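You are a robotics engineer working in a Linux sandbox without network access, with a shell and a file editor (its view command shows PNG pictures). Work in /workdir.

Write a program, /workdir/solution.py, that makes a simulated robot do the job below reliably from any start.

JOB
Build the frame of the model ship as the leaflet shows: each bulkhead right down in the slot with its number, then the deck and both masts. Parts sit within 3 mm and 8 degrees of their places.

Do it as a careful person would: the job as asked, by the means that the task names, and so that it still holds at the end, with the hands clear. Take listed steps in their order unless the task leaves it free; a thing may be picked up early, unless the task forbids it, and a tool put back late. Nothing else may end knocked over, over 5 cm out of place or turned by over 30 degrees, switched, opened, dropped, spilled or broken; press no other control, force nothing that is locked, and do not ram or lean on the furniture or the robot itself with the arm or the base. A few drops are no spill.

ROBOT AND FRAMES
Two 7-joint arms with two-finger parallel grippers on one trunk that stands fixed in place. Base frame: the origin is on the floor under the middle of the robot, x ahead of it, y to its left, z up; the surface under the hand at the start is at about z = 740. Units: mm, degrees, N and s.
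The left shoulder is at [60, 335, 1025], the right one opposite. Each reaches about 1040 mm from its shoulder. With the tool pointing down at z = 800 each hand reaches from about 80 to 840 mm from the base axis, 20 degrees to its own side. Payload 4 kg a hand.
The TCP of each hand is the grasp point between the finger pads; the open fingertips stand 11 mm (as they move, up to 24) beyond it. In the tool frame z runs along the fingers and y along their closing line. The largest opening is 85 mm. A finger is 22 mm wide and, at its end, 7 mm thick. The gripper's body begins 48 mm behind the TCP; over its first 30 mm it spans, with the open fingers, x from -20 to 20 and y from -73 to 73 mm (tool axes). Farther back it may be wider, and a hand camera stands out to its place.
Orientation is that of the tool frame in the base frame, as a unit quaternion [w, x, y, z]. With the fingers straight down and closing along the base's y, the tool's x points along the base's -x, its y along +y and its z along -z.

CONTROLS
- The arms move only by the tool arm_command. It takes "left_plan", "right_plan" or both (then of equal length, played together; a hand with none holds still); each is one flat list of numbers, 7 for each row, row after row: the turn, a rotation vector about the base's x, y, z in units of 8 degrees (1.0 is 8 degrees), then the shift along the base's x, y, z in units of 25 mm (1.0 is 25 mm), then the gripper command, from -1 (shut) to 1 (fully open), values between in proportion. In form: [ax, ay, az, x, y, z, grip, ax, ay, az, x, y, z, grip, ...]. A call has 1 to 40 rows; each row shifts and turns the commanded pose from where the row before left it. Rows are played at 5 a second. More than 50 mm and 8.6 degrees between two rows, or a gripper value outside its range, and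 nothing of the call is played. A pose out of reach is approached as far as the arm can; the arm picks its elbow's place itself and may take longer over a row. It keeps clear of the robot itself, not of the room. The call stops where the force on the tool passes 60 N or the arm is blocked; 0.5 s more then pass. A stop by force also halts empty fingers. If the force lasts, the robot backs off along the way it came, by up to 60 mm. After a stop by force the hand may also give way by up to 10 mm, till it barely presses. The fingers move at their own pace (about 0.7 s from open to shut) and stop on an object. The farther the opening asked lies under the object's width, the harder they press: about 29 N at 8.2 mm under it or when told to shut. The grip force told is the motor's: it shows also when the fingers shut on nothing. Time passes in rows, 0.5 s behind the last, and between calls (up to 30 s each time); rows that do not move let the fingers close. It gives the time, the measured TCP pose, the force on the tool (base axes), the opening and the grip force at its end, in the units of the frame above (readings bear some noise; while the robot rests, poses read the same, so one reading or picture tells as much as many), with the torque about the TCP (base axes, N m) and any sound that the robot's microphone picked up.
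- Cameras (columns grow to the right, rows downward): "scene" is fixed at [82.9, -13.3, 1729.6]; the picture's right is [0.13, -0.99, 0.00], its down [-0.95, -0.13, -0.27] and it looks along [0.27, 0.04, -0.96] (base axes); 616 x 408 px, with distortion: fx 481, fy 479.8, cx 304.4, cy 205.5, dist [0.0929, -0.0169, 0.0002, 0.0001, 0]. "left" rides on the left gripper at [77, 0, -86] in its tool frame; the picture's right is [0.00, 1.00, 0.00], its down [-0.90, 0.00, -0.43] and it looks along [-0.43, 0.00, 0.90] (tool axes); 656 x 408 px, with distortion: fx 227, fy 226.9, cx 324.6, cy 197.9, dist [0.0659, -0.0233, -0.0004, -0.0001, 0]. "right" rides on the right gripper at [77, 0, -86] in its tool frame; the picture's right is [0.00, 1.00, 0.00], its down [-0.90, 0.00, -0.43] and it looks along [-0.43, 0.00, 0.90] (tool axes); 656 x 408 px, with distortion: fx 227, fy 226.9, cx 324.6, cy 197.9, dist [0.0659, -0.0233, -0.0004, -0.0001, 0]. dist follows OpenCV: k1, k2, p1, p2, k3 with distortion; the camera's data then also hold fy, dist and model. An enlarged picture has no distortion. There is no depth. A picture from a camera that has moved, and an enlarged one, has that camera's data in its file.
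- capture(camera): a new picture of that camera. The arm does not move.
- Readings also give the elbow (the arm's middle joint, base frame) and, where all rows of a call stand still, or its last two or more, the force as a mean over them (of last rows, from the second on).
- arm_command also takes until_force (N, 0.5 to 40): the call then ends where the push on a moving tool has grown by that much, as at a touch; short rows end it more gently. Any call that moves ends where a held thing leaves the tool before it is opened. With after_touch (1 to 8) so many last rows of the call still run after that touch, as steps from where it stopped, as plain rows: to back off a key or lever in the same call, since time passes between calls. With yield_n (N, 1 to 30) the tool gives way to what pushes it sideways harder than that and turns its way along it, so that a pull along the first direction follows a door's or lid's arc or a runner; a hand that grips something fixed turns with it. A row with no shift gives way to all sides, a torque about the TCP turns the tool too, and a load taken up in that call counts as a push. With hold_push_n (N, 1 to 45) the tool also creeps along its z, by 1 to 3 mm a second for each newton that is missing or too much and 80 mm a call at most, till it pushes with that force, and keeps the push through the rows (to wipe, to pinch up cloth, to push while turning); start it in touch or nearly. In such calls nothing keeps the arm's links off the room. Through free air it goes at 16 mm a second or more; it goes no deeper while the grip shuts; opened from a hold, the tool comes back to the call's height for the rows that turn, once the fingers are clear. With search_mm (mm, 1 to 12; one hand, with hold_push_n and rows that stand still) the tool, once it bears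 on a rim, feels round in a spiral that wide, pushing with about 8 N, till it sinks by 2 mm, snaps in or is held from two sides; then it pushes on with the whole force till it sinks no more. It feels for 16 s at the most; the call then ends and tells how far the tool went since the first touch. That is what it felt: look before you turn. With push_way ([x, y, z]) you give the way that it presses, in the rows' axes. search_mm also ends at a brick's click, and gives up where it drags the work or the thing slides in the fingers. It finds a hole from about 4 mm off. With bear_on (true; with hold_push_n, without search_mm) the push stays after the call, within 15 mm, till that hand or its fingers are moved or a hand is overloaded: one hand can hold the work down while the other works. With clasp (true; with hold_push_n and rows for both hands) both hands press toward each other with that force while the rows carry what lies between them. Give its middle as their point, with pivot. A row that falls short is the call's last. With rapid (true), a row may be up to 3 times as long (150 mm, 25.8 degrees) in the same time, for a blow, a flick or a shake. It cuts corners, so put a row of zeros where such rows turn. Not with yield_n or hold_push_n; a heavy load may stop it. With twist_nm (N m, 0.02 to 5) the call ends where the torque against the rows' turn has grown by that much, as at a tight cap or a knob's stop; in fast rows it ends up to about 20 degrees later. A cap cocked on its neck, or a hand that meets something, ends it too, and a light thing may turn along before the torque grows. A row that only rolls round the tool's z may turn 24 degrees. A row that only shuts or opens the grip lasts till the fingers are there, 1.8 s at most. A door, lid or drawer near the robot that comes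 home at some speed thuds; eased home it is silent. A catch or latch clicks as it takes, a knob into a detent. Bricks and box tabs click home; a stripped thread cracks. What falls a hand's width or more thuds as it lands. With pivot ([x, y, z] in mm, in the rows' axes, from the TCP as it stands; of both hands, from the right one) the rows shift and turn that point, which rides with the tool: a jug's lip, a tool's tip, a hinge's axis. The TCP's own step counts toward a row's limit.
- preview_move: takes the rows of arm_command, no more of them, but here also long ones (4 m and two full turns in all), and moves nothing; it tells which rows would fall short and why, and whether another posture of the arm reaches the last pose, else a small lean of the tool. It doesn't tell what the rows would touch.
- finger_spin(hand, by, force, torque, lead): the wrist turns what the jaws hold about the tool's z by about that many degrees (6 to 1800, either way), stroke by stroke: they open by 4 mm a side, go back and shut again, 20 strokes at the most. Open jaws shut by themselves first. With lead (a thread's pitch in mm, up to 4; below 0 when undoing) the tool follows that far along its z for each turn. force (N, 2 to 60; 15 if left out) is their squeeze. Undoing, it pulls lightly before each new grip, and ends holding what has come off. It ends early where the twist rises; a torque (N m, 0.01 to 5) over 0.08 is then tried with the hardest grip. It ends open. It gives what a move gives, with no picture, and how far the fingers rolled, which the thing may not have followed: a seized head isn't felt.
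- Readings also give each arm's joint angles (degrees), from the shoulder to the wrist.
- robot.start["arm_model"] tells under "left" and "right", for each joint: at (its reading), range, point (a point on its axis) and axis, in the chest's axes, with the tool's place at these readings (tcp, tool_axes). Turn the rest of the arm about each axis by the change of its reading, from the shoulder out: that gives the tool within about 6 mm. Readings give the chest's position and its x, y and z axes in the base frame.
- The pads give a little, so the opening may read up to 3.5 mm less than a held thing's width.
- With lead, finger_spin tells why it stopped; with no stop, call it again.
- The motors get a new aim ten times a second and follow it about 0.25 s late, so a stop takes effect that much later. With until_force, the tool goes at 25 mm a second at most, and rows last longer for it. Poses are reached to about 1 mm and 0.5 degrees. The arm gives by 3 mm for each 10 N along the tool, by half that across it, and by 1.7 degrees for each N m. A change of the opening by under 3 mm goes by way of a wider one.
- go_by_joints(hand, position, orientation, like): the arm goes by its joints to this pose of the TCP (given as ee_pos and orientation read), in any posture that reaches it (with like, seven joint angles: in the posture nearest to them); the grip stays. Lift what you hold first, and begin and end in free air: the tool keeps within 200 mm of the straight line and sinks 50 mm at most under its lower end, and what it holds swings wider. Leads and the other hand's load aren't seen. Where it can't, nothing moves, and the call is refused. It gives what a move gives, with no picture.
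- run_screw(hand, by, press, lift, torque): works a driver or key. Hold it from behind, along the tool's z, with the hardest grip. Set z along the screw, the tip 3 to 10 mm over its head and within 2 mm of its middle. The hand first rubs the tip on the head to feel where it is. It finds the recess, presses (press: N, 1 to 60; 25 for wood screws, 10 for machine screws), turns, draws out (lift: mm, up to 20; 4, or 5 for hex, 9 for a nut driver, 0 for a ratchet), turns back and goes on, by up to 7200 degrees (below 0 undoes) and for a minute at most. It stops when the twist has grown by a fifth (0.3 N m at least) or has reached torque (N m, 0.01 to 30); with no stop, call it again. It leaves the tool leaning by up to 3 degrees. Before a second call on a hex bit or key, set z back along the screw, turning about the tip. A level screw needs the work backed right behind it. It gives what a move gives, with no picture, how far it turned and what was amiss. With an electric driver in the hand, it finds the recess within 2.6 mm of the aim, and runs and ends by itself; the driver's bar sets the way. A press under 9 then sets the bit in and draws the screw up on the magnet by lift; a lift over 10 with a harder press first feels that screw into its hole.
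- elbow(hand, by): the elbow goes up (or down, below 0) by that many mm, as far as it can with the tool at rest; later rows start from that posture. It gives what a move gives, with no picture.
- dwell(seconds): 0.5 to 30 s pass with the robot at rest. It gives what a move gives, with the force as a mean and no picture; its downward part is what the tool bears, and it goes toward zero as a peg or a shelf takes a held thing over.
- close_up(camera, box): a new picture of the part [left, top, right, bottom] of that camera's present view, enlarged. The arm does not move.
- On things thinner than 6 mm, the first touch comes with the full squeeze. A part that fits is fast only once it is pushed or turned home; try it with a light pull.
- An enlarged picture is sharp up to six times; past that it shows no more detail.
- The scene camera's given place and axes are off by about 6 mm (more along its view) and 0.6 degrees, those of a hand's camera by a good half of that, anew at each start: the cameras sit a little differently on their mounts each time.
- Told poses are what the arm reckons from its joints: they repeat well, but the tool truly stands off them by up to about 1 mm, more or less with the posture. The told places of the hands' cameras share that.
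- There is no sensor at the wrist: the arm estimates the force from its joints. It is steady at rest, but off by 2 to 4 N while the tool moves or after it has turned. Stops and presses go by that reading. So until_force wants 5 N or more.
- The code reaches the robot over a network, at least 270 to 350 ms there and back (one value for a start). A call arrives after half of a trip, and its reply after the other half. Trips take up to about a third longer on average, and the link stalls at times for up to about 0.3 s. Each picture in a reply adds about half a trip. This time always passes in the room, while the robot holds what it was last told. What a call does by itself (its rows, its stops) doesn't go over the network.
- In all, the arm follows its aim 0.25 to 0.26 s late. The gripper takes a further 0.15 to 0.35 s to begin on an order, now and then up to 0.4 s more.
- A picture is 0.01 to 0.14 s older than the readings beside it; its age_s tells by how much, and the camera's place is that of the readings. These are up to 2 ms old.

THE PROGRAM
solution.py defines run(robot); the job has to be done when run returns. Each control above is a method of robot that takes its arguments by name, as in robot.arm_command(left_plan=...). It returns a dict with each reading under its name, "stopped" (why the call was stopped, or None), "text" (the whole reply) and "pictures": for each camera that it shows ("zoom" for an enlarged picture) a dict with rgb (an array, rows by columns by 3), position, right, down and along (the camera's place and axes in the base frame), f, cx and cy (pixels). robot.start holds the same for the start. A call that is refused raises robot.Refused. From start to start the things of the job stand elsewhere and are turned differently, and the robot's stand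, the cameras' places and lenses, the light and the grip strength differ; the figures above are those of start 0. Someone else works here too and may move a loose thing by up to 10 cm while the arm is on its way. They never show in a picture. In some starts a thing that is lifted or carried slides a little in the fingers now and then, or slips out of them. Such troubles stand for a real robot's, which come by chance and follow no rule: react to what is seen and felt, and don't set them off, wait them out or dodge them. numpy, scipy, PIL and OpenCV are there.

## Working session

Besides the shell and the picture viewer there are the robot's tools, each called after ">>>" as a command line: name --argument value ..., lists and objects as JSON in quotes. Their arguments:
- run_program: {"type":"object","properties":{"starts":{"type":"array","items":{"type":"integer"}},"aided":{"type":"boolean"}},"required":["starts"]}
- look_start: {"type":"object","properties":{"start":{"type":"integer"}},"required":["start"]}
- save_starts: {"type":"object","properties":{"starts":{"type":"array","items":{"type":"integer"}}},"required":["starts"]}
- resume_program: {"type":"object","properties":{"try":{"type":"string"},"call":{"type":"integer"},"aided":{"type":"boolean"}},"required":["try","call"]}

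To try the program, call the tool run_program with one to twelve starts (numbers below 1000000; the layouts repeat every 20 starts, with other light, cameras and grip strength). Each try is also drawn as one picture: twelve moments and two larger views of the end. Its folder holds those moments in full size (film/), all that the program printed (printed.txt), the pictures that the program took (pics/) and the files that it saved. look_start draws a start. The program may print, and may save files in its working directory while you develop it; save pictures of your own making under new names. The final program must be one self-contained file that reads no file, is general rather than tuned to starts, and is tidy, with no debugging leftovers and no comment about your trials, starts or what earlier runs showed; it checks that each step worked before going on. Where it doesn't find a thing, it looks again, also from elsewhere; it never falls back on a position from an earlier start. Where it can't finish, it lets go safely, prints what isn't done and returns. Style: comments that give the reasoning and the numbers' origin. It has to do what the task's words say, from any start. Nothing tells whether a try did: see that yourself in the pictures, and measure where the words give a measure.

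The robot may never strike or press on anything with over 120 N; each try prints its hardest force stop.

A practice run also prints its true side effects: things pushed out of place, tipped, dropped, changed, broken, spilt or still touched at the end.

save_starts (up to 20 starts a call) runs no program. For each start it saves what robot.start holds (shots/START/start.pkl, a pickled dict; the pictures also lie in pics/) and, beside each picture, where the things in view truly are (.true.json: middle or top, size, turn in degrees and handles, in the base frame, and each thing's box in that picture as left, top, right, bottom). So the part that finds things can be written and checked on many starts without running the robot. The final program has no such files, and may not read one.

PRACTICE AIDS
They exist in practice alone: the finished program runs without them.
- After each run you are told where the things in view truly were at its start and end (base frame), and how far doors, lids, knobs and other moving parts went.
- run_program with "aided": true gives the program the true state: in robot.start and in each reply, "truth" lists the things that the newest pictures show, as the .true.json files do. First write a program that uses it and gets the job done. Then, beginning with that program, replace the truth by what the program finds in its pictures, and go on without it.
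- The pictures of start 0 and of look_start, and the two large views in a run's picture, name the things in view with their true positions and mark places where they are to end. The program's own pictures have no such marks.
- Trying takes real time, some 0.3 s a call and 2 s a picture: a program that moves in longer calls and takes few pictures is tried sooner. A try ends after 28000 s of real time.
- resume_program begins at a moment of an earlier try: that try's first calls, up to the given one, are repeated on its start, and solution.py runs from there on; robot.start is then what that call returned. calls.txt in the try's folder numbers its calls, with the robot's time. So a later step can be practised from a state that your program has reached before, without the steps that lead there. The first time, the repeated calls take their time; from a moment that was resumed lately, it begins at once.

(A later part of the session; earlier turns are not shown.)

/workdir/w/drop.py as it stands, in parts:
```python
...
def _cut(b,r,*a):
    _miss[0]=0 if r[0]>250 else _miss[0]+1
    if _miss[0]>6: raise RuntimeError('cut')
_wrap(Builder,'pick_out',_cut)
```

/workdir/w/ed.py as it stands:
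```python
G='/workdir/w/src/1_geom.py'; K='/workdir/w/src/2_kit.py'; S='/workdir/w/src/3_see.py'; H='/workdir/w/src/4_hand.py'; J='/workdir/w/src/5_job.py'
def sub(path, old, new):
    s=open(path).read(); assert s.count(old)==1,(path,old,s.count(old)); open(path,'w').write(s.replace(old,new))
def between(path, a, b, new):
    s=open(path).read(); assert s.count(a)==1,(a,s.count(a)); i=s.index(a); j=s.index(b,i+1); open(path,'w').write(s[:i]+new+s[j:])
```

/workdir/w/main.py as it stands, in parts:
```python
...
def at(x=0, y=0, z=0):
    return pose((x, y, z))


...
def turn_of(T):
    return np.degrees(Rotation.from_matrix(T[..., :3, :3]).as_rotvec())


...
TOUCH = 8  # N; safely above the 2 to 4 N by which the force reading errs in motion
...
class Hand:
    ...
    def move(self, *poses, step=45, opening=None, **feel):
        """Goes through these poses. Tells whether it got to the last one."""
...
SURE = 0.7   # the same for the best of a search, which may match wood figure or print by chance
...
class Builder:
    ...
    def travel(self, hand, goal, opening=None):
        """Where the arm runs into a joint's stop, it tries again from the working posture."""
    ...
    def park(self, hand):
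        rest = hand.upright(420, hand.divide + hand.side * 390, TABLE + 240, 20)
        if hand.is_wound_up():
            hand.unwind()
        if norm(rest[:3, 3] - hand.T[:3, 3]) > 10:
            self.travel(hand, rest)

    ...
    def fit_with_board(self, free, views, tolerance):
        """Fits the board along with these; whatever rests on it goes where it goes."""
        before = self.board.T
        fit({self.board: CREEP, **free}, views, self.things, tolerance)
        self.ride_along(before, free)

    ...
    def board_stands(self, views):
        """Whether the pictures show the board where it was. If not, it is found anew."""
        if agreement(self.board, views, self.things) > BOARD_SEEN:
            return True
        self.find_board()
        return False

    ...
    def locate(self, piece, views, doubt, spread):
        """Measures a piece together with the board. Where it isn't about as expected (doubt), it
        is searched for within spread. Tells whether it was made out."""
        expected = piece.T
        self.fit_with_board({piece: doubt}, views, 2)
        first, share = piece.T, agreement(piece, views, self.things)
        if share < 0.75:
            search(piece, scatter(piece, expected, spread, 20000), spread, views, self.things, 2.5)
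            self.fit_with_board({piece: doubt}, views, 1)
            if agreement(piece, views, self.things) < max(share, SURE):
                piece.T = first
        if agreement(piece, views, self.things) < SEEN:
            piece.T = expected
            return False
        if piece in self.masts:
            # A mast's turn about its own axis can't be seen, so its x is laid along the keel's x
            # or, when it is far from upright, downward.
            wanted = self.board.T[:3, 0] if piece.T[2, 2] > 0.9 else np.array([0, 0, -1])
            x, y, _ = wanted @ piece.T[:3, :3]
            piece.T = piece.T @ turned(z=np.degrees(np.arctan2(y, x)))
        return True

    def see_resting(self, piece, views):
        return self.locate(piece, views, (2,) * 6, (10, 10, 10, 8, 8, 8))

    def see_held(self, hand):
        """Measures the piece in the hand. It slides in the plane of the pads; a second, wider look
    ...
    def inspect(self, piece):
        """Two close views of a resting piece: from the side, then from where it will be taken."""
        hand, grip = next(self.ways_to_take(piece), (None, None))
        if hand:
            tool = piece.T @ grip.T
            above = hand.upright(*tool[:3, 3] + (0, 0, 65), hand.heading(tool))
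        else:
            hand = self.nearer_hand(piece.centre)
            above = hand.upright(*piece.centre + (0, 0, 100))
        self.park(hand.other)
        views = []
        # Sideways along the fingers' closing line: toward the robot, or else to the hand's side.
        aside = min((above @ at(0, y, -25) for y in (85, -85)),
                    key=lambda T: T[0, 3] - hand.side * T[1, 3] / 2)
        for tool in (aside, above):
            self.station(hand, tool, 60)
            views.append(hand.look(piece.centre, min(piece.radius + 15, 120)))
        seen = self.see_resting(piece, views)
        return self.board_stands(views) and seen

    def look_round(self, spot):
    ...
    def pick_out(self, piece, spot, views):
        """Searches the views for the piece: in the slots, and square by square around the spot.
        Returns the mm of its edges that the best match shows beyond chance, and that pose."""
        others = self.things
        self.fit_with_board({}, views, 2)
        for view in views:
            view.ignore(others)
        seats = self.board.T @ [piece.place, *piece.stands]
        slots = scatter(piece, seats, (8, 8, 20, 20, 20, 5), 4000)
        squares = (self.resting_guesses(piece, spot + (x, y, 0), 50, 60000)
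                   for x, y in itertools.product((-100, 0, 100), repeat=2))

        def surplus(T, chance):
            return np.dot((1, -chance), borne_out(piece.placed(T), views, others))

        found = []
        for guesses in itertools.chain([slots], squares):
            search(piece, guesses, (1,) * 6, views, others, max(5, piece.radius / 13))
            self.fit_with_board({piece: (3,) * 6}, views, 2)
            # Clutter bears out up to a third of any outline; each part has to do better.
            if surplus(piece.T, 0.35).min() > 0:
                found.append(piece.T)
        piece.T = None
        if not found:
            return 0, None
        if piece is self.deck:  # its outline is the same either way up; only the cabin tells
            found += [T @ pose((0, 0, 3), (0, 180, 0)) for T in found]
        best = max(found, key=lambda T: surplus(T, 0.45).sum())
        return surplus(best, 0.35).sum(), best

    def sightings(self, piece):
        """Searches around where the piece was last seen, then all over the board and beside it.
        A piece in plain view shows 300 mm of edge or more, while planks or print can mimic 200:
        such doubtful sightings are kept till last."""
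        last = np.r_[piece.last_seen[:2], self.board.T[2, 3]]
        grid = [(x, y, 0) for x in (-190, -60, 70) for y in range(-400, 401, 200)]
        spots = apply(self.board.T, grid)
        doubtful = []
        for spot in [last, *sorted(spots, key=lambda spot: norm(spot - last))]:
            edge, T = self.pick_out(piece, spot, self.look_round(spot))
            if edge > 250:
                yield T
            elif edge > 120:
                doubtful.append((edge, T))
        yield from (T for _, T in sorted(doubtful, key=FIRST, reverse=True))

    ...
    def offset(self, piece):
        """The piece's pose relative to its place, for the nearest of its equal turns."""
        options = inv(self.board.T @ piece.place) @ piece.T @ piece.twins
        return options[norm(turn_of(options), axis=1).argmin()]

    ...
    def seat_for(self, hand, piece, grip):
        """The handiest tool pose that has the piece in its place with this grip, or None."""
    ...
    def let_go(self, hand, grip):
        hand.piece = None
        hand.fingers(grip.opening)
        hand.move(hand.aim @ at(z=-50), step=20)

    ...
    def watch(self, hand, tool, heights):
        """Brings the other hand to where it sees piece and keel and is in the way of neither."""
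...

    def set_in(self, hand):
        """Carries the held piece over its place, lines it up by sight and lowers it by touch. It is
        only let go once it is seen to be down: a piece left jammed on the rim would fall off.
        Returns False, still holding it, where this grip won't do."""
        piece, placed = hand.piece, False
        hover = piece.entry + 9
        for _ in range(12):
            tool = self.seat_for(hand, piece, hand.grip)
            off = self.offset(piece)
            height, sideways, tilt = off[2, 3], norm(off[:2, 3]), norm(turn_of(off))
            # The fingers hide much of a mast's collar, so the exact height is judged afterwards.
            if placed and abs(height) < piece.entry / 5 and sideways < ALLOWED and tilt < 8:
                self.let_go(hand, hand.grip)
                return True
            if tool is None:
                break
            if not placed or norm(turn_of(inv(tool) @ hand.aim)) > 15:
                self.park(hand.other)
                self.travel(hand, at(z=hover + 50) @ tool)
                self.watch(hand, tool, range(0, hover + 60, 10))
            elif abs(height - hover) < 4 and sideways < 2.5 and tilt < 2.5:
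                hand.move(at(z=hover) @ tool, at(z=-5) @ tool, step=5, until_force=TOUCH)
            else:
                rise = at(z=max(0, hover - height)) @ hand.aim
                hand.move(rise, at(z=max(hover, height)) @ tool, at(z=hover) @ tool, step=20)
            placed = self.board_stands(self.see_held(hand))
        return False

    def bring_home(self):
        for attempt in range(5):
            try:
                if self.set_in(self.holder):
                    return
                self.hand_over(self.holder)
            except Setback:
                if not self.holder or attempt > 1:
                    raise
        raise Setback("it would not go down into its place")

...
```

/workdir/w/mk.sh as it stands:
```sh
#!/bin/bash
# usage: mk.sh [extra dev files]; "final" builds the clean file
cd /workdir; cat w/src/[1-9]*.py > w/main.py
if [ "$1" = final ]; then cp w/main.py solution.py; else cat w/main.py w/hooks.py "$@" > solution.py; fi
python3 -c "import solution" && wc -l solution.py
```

```bash
cd /workdir/w; python3 - <<'E'
from ed import *
between(J,"    def set_in(self, hand):","    def bring_home(self):",'''    def is_down(self, piece):
        """Whether the held piece is so deep in its place that it cannot fall. The fingers hide much
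        of a mast's collar and so its exact height; that is judged once they are off."""
        off = self.offset(piece)
        return abs(off[2, 3]) < piece.entry / 5 and norm(off[:2, 3]) < 3 and norm(turn_of(off)) < 8

    def set_in(self, hand):
        """Carries the held piece over its place, lines it up by sight and lowers it by touch. It is
        only let go once it is felt or seen to be down: left jammed on the rim, it would fall off.
        Returns False, still holding it, where this grip won't do."""
        piece, measured = hand.piece, False
        hover = piece.entry + 9
        for _ in range(12):
            if measured and self.is_down(piece):
                self.let_go(hand, hand.grip)
                return True
            tool = self.seat_for(hand, piece, hand.grip)
            if tool is None:
                break
            off = self.offset(piece)
            height, sideways, tilt = off[2, 3], norm(off[:2, 3]), norm(turn_of(off))
            if not measured or norm(turn_of(inv(tool) @ hand.aim)) > 15:
                self.park(hand.other)
                self.travel(hand, at(z=hover + 50) @ tool)
                self.watch(hand, tool, range(0, hover + 60, 10))
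            elif abs(height - hover) < 4 and sideways < 2.5 and tilt < 2.5:
                hand.move(at(z=hover) @ tool, at(z=-5) @ tool, step=5, until_force=TOUCH)
                # A touch at full depth tells more than a look: its neighbours now hide the piece.
                if hand.readings["stopped"] and self.is_down(piece):
                    continue
            else:
                rise = at(z=max(0, hover - height)) @ hand.aim
                hand.move(rise, at(z=max(hover, height)) @ tool, at(z=hover) @ tool, step=20)
            measured = self.board_stands(self.see_held(hand))
        return False

''')
sub(J,"< max(share, SURE):","< max(share + 0.05, SURE):")
sub(J,"""        seen = self.see_resting(piece, views)
        return self.board_stands(views) and seen
""","""        self.fit_with_board({}, views, 2)
        return self.board_stands(views) and self.see_resting(piece, views)
""")
sub(J,"""        such doubtful sightings are kept till last.\"\"\"
""","""        such doubtful sightings are kept till last, unless they are made twice.\"\"\"
""")
sub(J,"""            if edge > 250:
                yield T
            elif edge > 120:
                doubtful.append((edge, T))
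""","""            if edge < 120:
                continue
            if edge > 250 or any(norm((T - earlier)[:3, 3]) < 3 for _, earlier in doubtful):
                yield T
            else:
                doubtful.append((edge, T))
""")
sub('drop.py',"_miss[0]>6","_miss[0]>8")
E
cd ..; w/mk.sh w/drop.py; awk 'length>100' w/main.py
```

```text
1679 solution.py
```

>>> run_program --starts '[0,2,3,5,8,9]' --aided true

```text
start 0: the program ran to its end; ended at 1852 s after 660 calls; force stops 0; side effects: none; picture: runs/021_start0/film.png
truly, at the start (base frame, mm): bulkhead middle [385.0, 268.0, 796.0], turned 0.0 degrees; bulkhead middle [489.0, -268.0, 794.0], turned 0.0 degrees; bulkhead middle [333.0, -268.0, 793.0], turned 0.0 degrees; bulkhead middle [437.0, 268.0, 792.0], turned 0.0 degrees; bulkhead middle [437.0, -268.0, 793.0], turned 0.0 degrees; bulkhead middle [333.0, 268.0, 793.0], turned 0.0 degrees; bulkhead middle [489.0, 268.0, 794.0], turned 0.0 degrees; bulkhead middle [385.0, -268.0, 796.0], turned 0.0 degrees; deck middle [303.0, -1.0, 768.0], turned -90.0 degrees; tall mast middle [265.0, 215.0, 819.0], turned -90.0 degrees; short mast middle [265.0, -215.0, 805.0], turned -90.0 degrees; keel middle [443.0, 0.0, 798.0], turned -90.0 degrees; ship leaflet middle [657.0, 39.0, 873.0], turned -94.0 degrees; ship project board middle [375.0, 0.0, 770.0], turned -90.0 degrees
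truly, at the end (base frame, mm): bulkhead middle [443.0, 133.0, 814.0], turned -90.0 degrees; bulkhead middle [443.0, 95.0, 812.0], turned 90.0 degrees; bulkhead middle [443.0, 57.0, 811.0], turned 90.0 degrees; bulkhead middle [443.0, 19.0, 810.0], turned -90.0 degrees; bulkhead middle [443.0, -19.0, 811.0], turned -90.0 degrees; bulkhead middle [443.0, -57.0, 811.0], turned -90.0 degrees; bulkhead middle [443.0, -95.0, 812.0], turned -90.0 degrees; bulkhead middle [443.0, -133.0, 814.0], turned 90.0 degrees; deck middle [443.0, -7.0, 838.0], turned -90.0 degrees; tall mast middle [443.0, 38.0, 869.0], turned -75.0 degrees; short mast middle [443.0, -76.0, 855.0], turned 18.0 degrees; ship leaflet middle [657.0, 39.0, 873.0], turned -94.0 degrees; keel middle [443.0, 0.0, 798.0], turned -90.0 degrees
truly, parts that move: brown carton left top flap turns from 90 (shut) to 0 (open) degrees: 0 at the start, 0 to 0 on the way, 0 at the end; brown carton left wall turns from 90 (shut) to 0 (open) degrees: 2 at the start, 2 to 2 on the way, 2 at the end
bulkhead 3: it slipped out of the fingers
bulkhead 4: it slipped out of the fingers
bulkhead 4: there is no room for the fingers around it
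bulkhead 5: it slipped out of the fingers
deck: it slipped out of the fingers
short mast: it slipped out of the fingers
tall mast: it slipped out of the fingers
The ship's frame is built.

start 2: the program ran to its end; ended at 1057 s after 465 calls; force stops 0; side effects: none; picture: runs/021_start2/film.png
truly, at the start (base frame, mm): bulkhead middle [385.0, 268.0, 796.0], turned 0.0 degrees; bulkhead middle [489.0, -268.0, 794.0], turned 0.0 degrees; bulkhead middle [333.0, -268.0, 793.0], turned 0.0 degrees; bulkhead middle [437.0, 268.0, 792.0], turned 0.0 degrees; bulkhead middle [437.0, -268.0, 793.0], turned 0.0 degrees; bulkhead middle [333.0, 268.0, 793.0], turned 0.0 degrees; bulkhead middle [489.0, 268.0, 794.0], turned 0.0 degrees; bulkhead middle [385.0, -268.0, 796.0], turned 0.0 degrees; deck middle [303.0, -1.0, 768.0], turned -90.0 degrees; tall mast middle [265.0, 215.0, 819.0], turned -90.0 degrees; short mast middle [265.0, -215.0, 805.0], turned -90.0 degrees; ship leaflet middle [684.0, 19.0, 873.0], turned -86.0 degrees; keel middle [443.0, 0.0, 798.0], turned -90.0 degrees; ship project board middle [375.0, 0.0, 770.0], turned -90.0 degrees; red tape gun middle [619.0, -556.0, 769.0], turned 10.0 degrees
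truly, at the end (base frame, mm): bulkhead middle [442.0, 133.0, 814.0], turned -89.0 degrees; bulkhead middle [442.0, 95.0, 812.0], turned 90.0 degrees; bulkhead middle [442.0, 57.0, 811.0], turned 91.0 degrees; bulkhead middle [442.0, 19.0, 810.0], turned -90.0 degrees; bulkhead middle [442.0, -19.0, 811.0], turned 91.0 degrees; bulkhead middle [442.0, -57.0, 811.0], turned -90.0 degrees; bulkhead middle [442.0, -95.0, 812.0], turned 90.0 degrees; bulkhead middle [442.0, -133.0, 814.0], turned -90.0 degrees; deck middle [442.0, -6.0, 838.0], turned -90.0 degrees; tall mast middle [442.0, 38.0, 869.0], turned 75.0 degrees; short mast middle [442.0, -76.0, 855.0], turned -35.0 degrees; keel middle [442.0, 0.0, 798.0], turned -90.0 degrees
truly, parts that move: brown carton left wall turns from 90 (shut) to 0 (open) degrees: 2 at the start, 2 to 2 on the way, 2 at the end; brown carton left top flap turns from 90 (shut) to 0 (open) degrees: 0 at the start, 0 to 0 on the way, 0 at the end; brown carton left bottom flap turns from 90 (shut) to 0 (open) degrees: 0 at the start, 0 to 0 on the way, 0 at the end
bulkhead 1: it slipped out of the fingers
bulkhead 7: it slipped out of the fingers
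bulkhead 8: it slipped out of the fingers
short mast: it slipped out of the fingers
tall mast: it slipped out of the fingers
The ship's frame is built.

start 3: the program ran to its end; ended at 2042 s after 730 calls; force stops 0; side effects: none; picture: runs/021_start3/film.png
truly, at the start (base frame, mm): bulkhead middle [435.0, 218.0, 796.0], turned 0.0 degrees; bulkhead middle [539.0, -318.0, 794.0], turned 0.0 degrees; bulkhead middle [383.0, -318.0, 793.0], turned 0.0 degrees; bulkhead middle [487.0, 218.0, 792.0], turned 0.0 degrees; bulkhead middle [487.0, -318.0, 793.0], turned 0.0 degrees; bulkhead middle [383.0, 218.0, 793.0], turned 0.0 degrees; bulkhead middle [539.0, 218.0, 794.0], turned 0.0 degrees; bulkhead middle [435.0, -318.0, 796.0], turned 0.0 degrees; deck middle [353.0, -51.0, 768.0], turned -90.0 degrees; tall mast middle [315.0, 165.0, 819.0], turned -90.0 degrees; short mast middle [315.0, -265.0, 805.0], turned -90.0 degrees; keel middle [493.0, -50.0, 798.0], turned -90.0 degrees; ship leaflet middle [701.0, -119.0, 873.0], turned -95.0 degrees; ship project board middle [425.0, -50.0, 770.0], turned -90.0 degrees
truly, at the end (base frame, mm): bulkhead middle [493.0, 83.0, 814.0], turned -91.0 degrees; bulkhead middle [493.0, 45.0, 812.0], turned 90.0 degrees; bulkhead middle [493.0, 7.0, 811.0], turned 90.0 degrees; bulkhead middle [493.0, -31.0, 810.0], turned -89.0 degrees; bulkhead middle [493.0, -69.0, 811.0], turned 90.0 degrees; bulkhead middle [493.0, -107.0, 811.0], turned -90.0 degrees; bulkhead middle [493.0, -145.0, 812.0], turned -90.0 degrees; bulkhead middle [493.0, -183.0, 814.0], turned 90.0 degrees; deck middle [493.0, -56.0, 838.0], turned -90.0 degrees; tall mast middle [493.0, -12.0, 869.0], turned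 -101.0 degrees; short mast middle [493.0, -125.0, 855.0], turned -35.0 degrees; keel middle [493.0, -50.0, 798.0], turned -90.0 degrees; ship project board middle [425.0, -50.0, 770.0], turned -90.0 degrees; ship leaflet middle [701.0, -119.0, 873.0], turned -94.0 degrees
truly, parts that move: brown carton left wall turns from 90 (shut) to 0 (open) degrees: 2 at the start, 2 to 2 on the way, 2 at the end; brown carton left bottom flap turns from 90 (shut) to 0 (open) degrees: 0 at the start, 0 to 0 on the way, 0 at the end; brown carton left top flap turns from 90 (shut) to 0 (open) degrees: 0 at the start, 0 to 0 on the way, 0 at the end
bulkhead 1: it slipped out of the fingers
bulkhead 2: it slipped out of the fingers
bulkhead 3: it slipped out of the fingers
bulkhead 4: it slipped out of the fingers
bulkhead 4: the fingers did not get hold of it
bulkhead 4: too many setbacks
The ship's frame is built.

start 5: the program ran to its end; ended at 1020 s after 463 calls; force stops 0; side effects: none; picture: runs/021_start5/film.png
truly, at the start (base frame, mm): bulkhead middle [385.0, 318.0, 796.0], turned 0.0 degrees; bulkhead middle [489.0, -218.0, 794.0], turned 0.0 degrees; bulkhead middle [333.0, -218.0, 793.0], turned 0.0 degrees; bulkhead middle [437.0, 318.0, 792.0], turned 0.0 degrees; bulkhead middle [437.0, -218.0, 793.0], turned 0.0 degrees; bulkhead middle [333.0, 318.0, 793.0], turned 0.0 degrees; bulkhead middle [489.0, 318.0, 794.0], turned 0.0 degrees; bulkhead middle [385.0, -218.0, 796.0], turned 0.0 degrees; deck middle [303.0, 49.0, 768.0], turned -90.0 degrees; tall mast middle [265.0, 265.0, 819.0], turned -90.0 degrees; short mast middle [265.0, -165.0, 805.0], turned -90.0 degrees; keel middle [443.0, 50.0, 798.0], turned -90.0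 degrees; ship leaflet middle [655.0, 32.0, 873.0], turned -87.0 degrees; ship project board middle [375.0, 50.0, 770.0], turned -90.0 degrees
truly, at the end (base frame, mm): bulkhead middle [443.0, 183.0, 814.0], turned -90.0 degrees; bulkhead middle [442.0, 145.0, 812.0], turned 90.0 degrees; bulkhead middle [443.0, 107.0, 811.0], turned 90.0 degrees; bulkhead middle [443.0, 69.0, 810.0], turned -90.0 degrees; bulkhead middle [443.0, 31.0, 811.0], turned 87.0 degrees; bulkhead middle [443.0, -7.0, 811.0], turned 90.0 degrees; bulkhead middle [443.0, -45.0, 812.0], turned -90.0 degrees; bulkhead middle [443.0, -83.0, 814.0], turned 89.0 degrees; deck middle [442.0, 43.0, 838.0], turned -90.0 degrees; tall mast middle [442.0, 88.0, 869.0], turned -94.0 degrees; short mast middle [443.0, -26.0, 855.0], turned 111.0 degrees; keel middle [443.0, 50.0, 798.0], turned -90.0 degrees; ship project board middle [375.0, 50.0, 770.0], turned -90.0 degrees; ship leaflet middle [655.0, 32.0, 873.0], turned -87.0 degrees
truly, parts that move: brown carton left top flap turns from 90 (shut) to 0 (open) degrees: 0 at the start, 0 to 0 on the way, 0 at the end; brown carton left wall turns from 90 (shut) to 0 (open) degrees: 2 at the start, 2 to 2 on the way, 2 at the end; brown carton left bottom flap turns from 90 (shut) to 0 (open) degrees: 0 at the start, 0 to 0 on the way, 0 at the end
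bulkhead 2: it slipped out of the fingers
bulkhead 6: it slipped out of the fingers
short mast: it slipped out of the fingers
tall mast: it slipped out of the fingers
The ship's frame is built.

start 8: the program ran to its end; ended at 1217 s after 545 calls; force stops 0; side effects: none; picture: runs/021_start8/film.png
truly, at the start (base frame, mm): bulkhead middle [485.0, 268.0, 796.0], turned 0.0 degrees; bulkhead middle [589.0, -268.0, 794.0], turned 0.0 degrees; bulkhead middle [433.0, -268.0, 793.0], turned 0.0 degrees; bulkhead middle [537.0, 268.0, 792.0], turned 0.0 degrees; bulkhead middle [537.0, -268.0, 793.0], turned 0.0 degrees; bulkhead middle [433.0, 268.0, 793.0], turned 0.0 degrees; bulkhead middle [589.0, 268.0, 794.0], turned 0.0 degrees; bulkhead middle [485.0, -268.0, 796.0], turned 0.0 degrees; deck middle [403.0, -1.0, 768.0], turned -90.0 degrees; tall mast middle [365.0, 215.0, 819.0], turned -90.0 degrees; short mast middle [365.0, -215.0, 805.0], turned -90.0 degrees; keel middle [543.0, 0.0, 798.0], turned -90.0 degrees; ship project board middle [475.0, 0.0, 770.0], turned -90.0 degrees; ship leaflet middle [762.0, -110.0, 873.0], turned -82.0 degrees
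truly, at the end (base frame, mm): bulkhead middle [542.0, 134.0, 814.0], turned -92.0 degrees; bulkhead middle [542.0, 96.0, 812.0], turned 88.0 degrees; bulkhead middle [542.0, 58.0, 811.0], turned -90.0 degrees; bulkhead middle [542.0, 20.0, 810.0], turned -90.0 degrees; bulkhead middle [542.0, -18.0, 811.0], turned 90.0 degrees; bulkhead middle [542.0, -56.0, 811.0], turned -88.0 degrees; bulkhead middle [541.0, -94.0, 812.0], turned 90.0 degrees; bulkhead middle [541.0, -132.0, 814.0], turned 91.0 degrees; deck middle [541.0, -7.0, 838.0], turned -90.0 degrees; tall mast middle [541.0, 38.0, 869.0], turned -165.0 degrees; short mast middle [541.0, -76.0, 855.0], turned -114.0 degrees
truly, parts that move: brown carton left bottom flap turns from 90 (shut) to 0 (open) degrees: 0 at the start, 0 to 0 on the way, 0 at the end; brown carton left wall turns from 90 (shut) to 0 (open) degrees: 2 at the start, 2 to 2 on the way, 2 at the end; brown carton left top flap turns from 90 (shut) to 0 (open) degrees: 0 at the start, 0 to 0 on the way, 0 at the end
bulkhead 1: it slipped out of the fingers
bulkhead 3: it slipped out of the fingers
bulkhead 7: it slipped out of the fingers
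deck: it slipped out of the fingers
short mast: it slipped out of the fingers
tall mast: it slipped out of the fingers
The ship's frame is built.

start 9: the program ran to its end; ended at 840 s after 426 calls; force stops 0; side effects: none; picture: runs/021_start9/film.png
truly, at the start (base frame, mm): bulkhead middle [485.0, 268.0, 796.0], turned 0.0 degrees; bulkhead middle [589.0, -268.0, 794.0], turned 0.0 degrees; bulkhead middle [433.0, -268.0, 793.0], turned 0.0 degrees; bulkhead middle [537.0, 268.0, 792.0], turned 0.0 degrees; bulkhead middle [537.0, -268.0, 793.0], turned 0.0 degrees; bulkhead middle [433.0, 268.0, 793.0], turned 0.0 degrees; bulkhead middle [589.0, 268.0, 794.0], turned 0.0 degrees; bulkhead middle [485.0, -268.0, 796.0], turned 0.0 degrees; deck middle [403.0, -1.0, 768.0], turned -90.0 degrees; tall mast middle [365.0, 215.0, 819.0], turned -90.0 degrees; short mast middle [365.0, -215.0, 805.0], turned -90.0 degrees; keel middle [543.0, 0.0, 798.0], turned -90.0 degrees; ship project board middle [475.0, 0.0, 770.0], turned -90.0 degrees; ship leaflet middle [771.0, 20.0, 873.0], turned -85.0 degrees
truly, at the end (base frame, mm): bulkhead middle [543.0, 133.0, 814.0], turned -90.0 degrees; bulkhead middle [543.0, 96.0, 812.0], turned 90.0 degrees; bulkhead middle [543.0, 57.0, 811.0], turned 91.0 degrees; bulkhead middle [543.0, 20.0, 810.0], turned -90.0 degrees; bulkhead middle [543.0, -18.0, 811.0], turned 90.0 degrees; bulkhead middle [543.0, -56.0, 811.0], turned -90.0 degrees; bulkhead middle [543.0, -95.0, 812.0], turned -90.0 degrees; bulkhead middle [543.0, -133.0, 814.0], turned 90.0 degrees; deck middle [543.0, -7.0, 838.0], turned -90.0 degrees; tall mast middle [543.0, 38.0, 869.0], turned 168.0 degrees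; short mast middle [543.0, -76.0, 855.0], turned 43.0 degrees
truly, parts that move: brown carton left bottom flap turns from 90 (shut) to 0 (open) degrees: 0 at the start, 0 to 0 on the way, 0 at the end; brown carton left wall turns from 90 (shut) to 0 (open) degrees: 2 at the start, 2 to 2 on the way, 2 at the end
bulkhead 1: it slipped out of the fingers
deck: it slipped out of the fingers
short mast: it slipped out of the fingers
tall mast: it slipped out of the fingers
The ship's frame is built.
```

```bash
cd /workdir && cp -r w/src w/bak/src_021; w/mk.sh final; wc solution.py; ls; ls runs 2>/dev/null | tail; cat w/mk.sh w/lg.sh
```

```text
1572 solution.py
 1572 10034 78975 solution.py
pics
runs
shots
solution.py
start0
w
020_start1
020_start12
020_start4
020_start7
021_start0
021_start2
021_start3
021_start5
021_start8
021_start9
#!/bin/bash
# usage: mk.sh [extra dev files]; "final" builds the clean file
cd /workdir; cat w/src/[1-9]*.py > w/main.py
if [ "$1" = final ]; then cp w/main.py solution.py; else cat w/main.py w/hooks.py "$@" > solution.py; fi
python3 -c "import solution" && wc -l solution.py
#!/bin/bash
for d in "$@"; do echo $d; grep -E "SAY|PICK|FAIL|END|DROP|== (hand_over|nudge|put_down|find_board)" /workdir/runs/$d/log.txt | grep -v slipped| cut -c1-140 | awk '{k=$2" "$3" "$4" "$5; if($2=="DROP") delete c; c[k]++; if(c[k]<=2) print}'; done
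```

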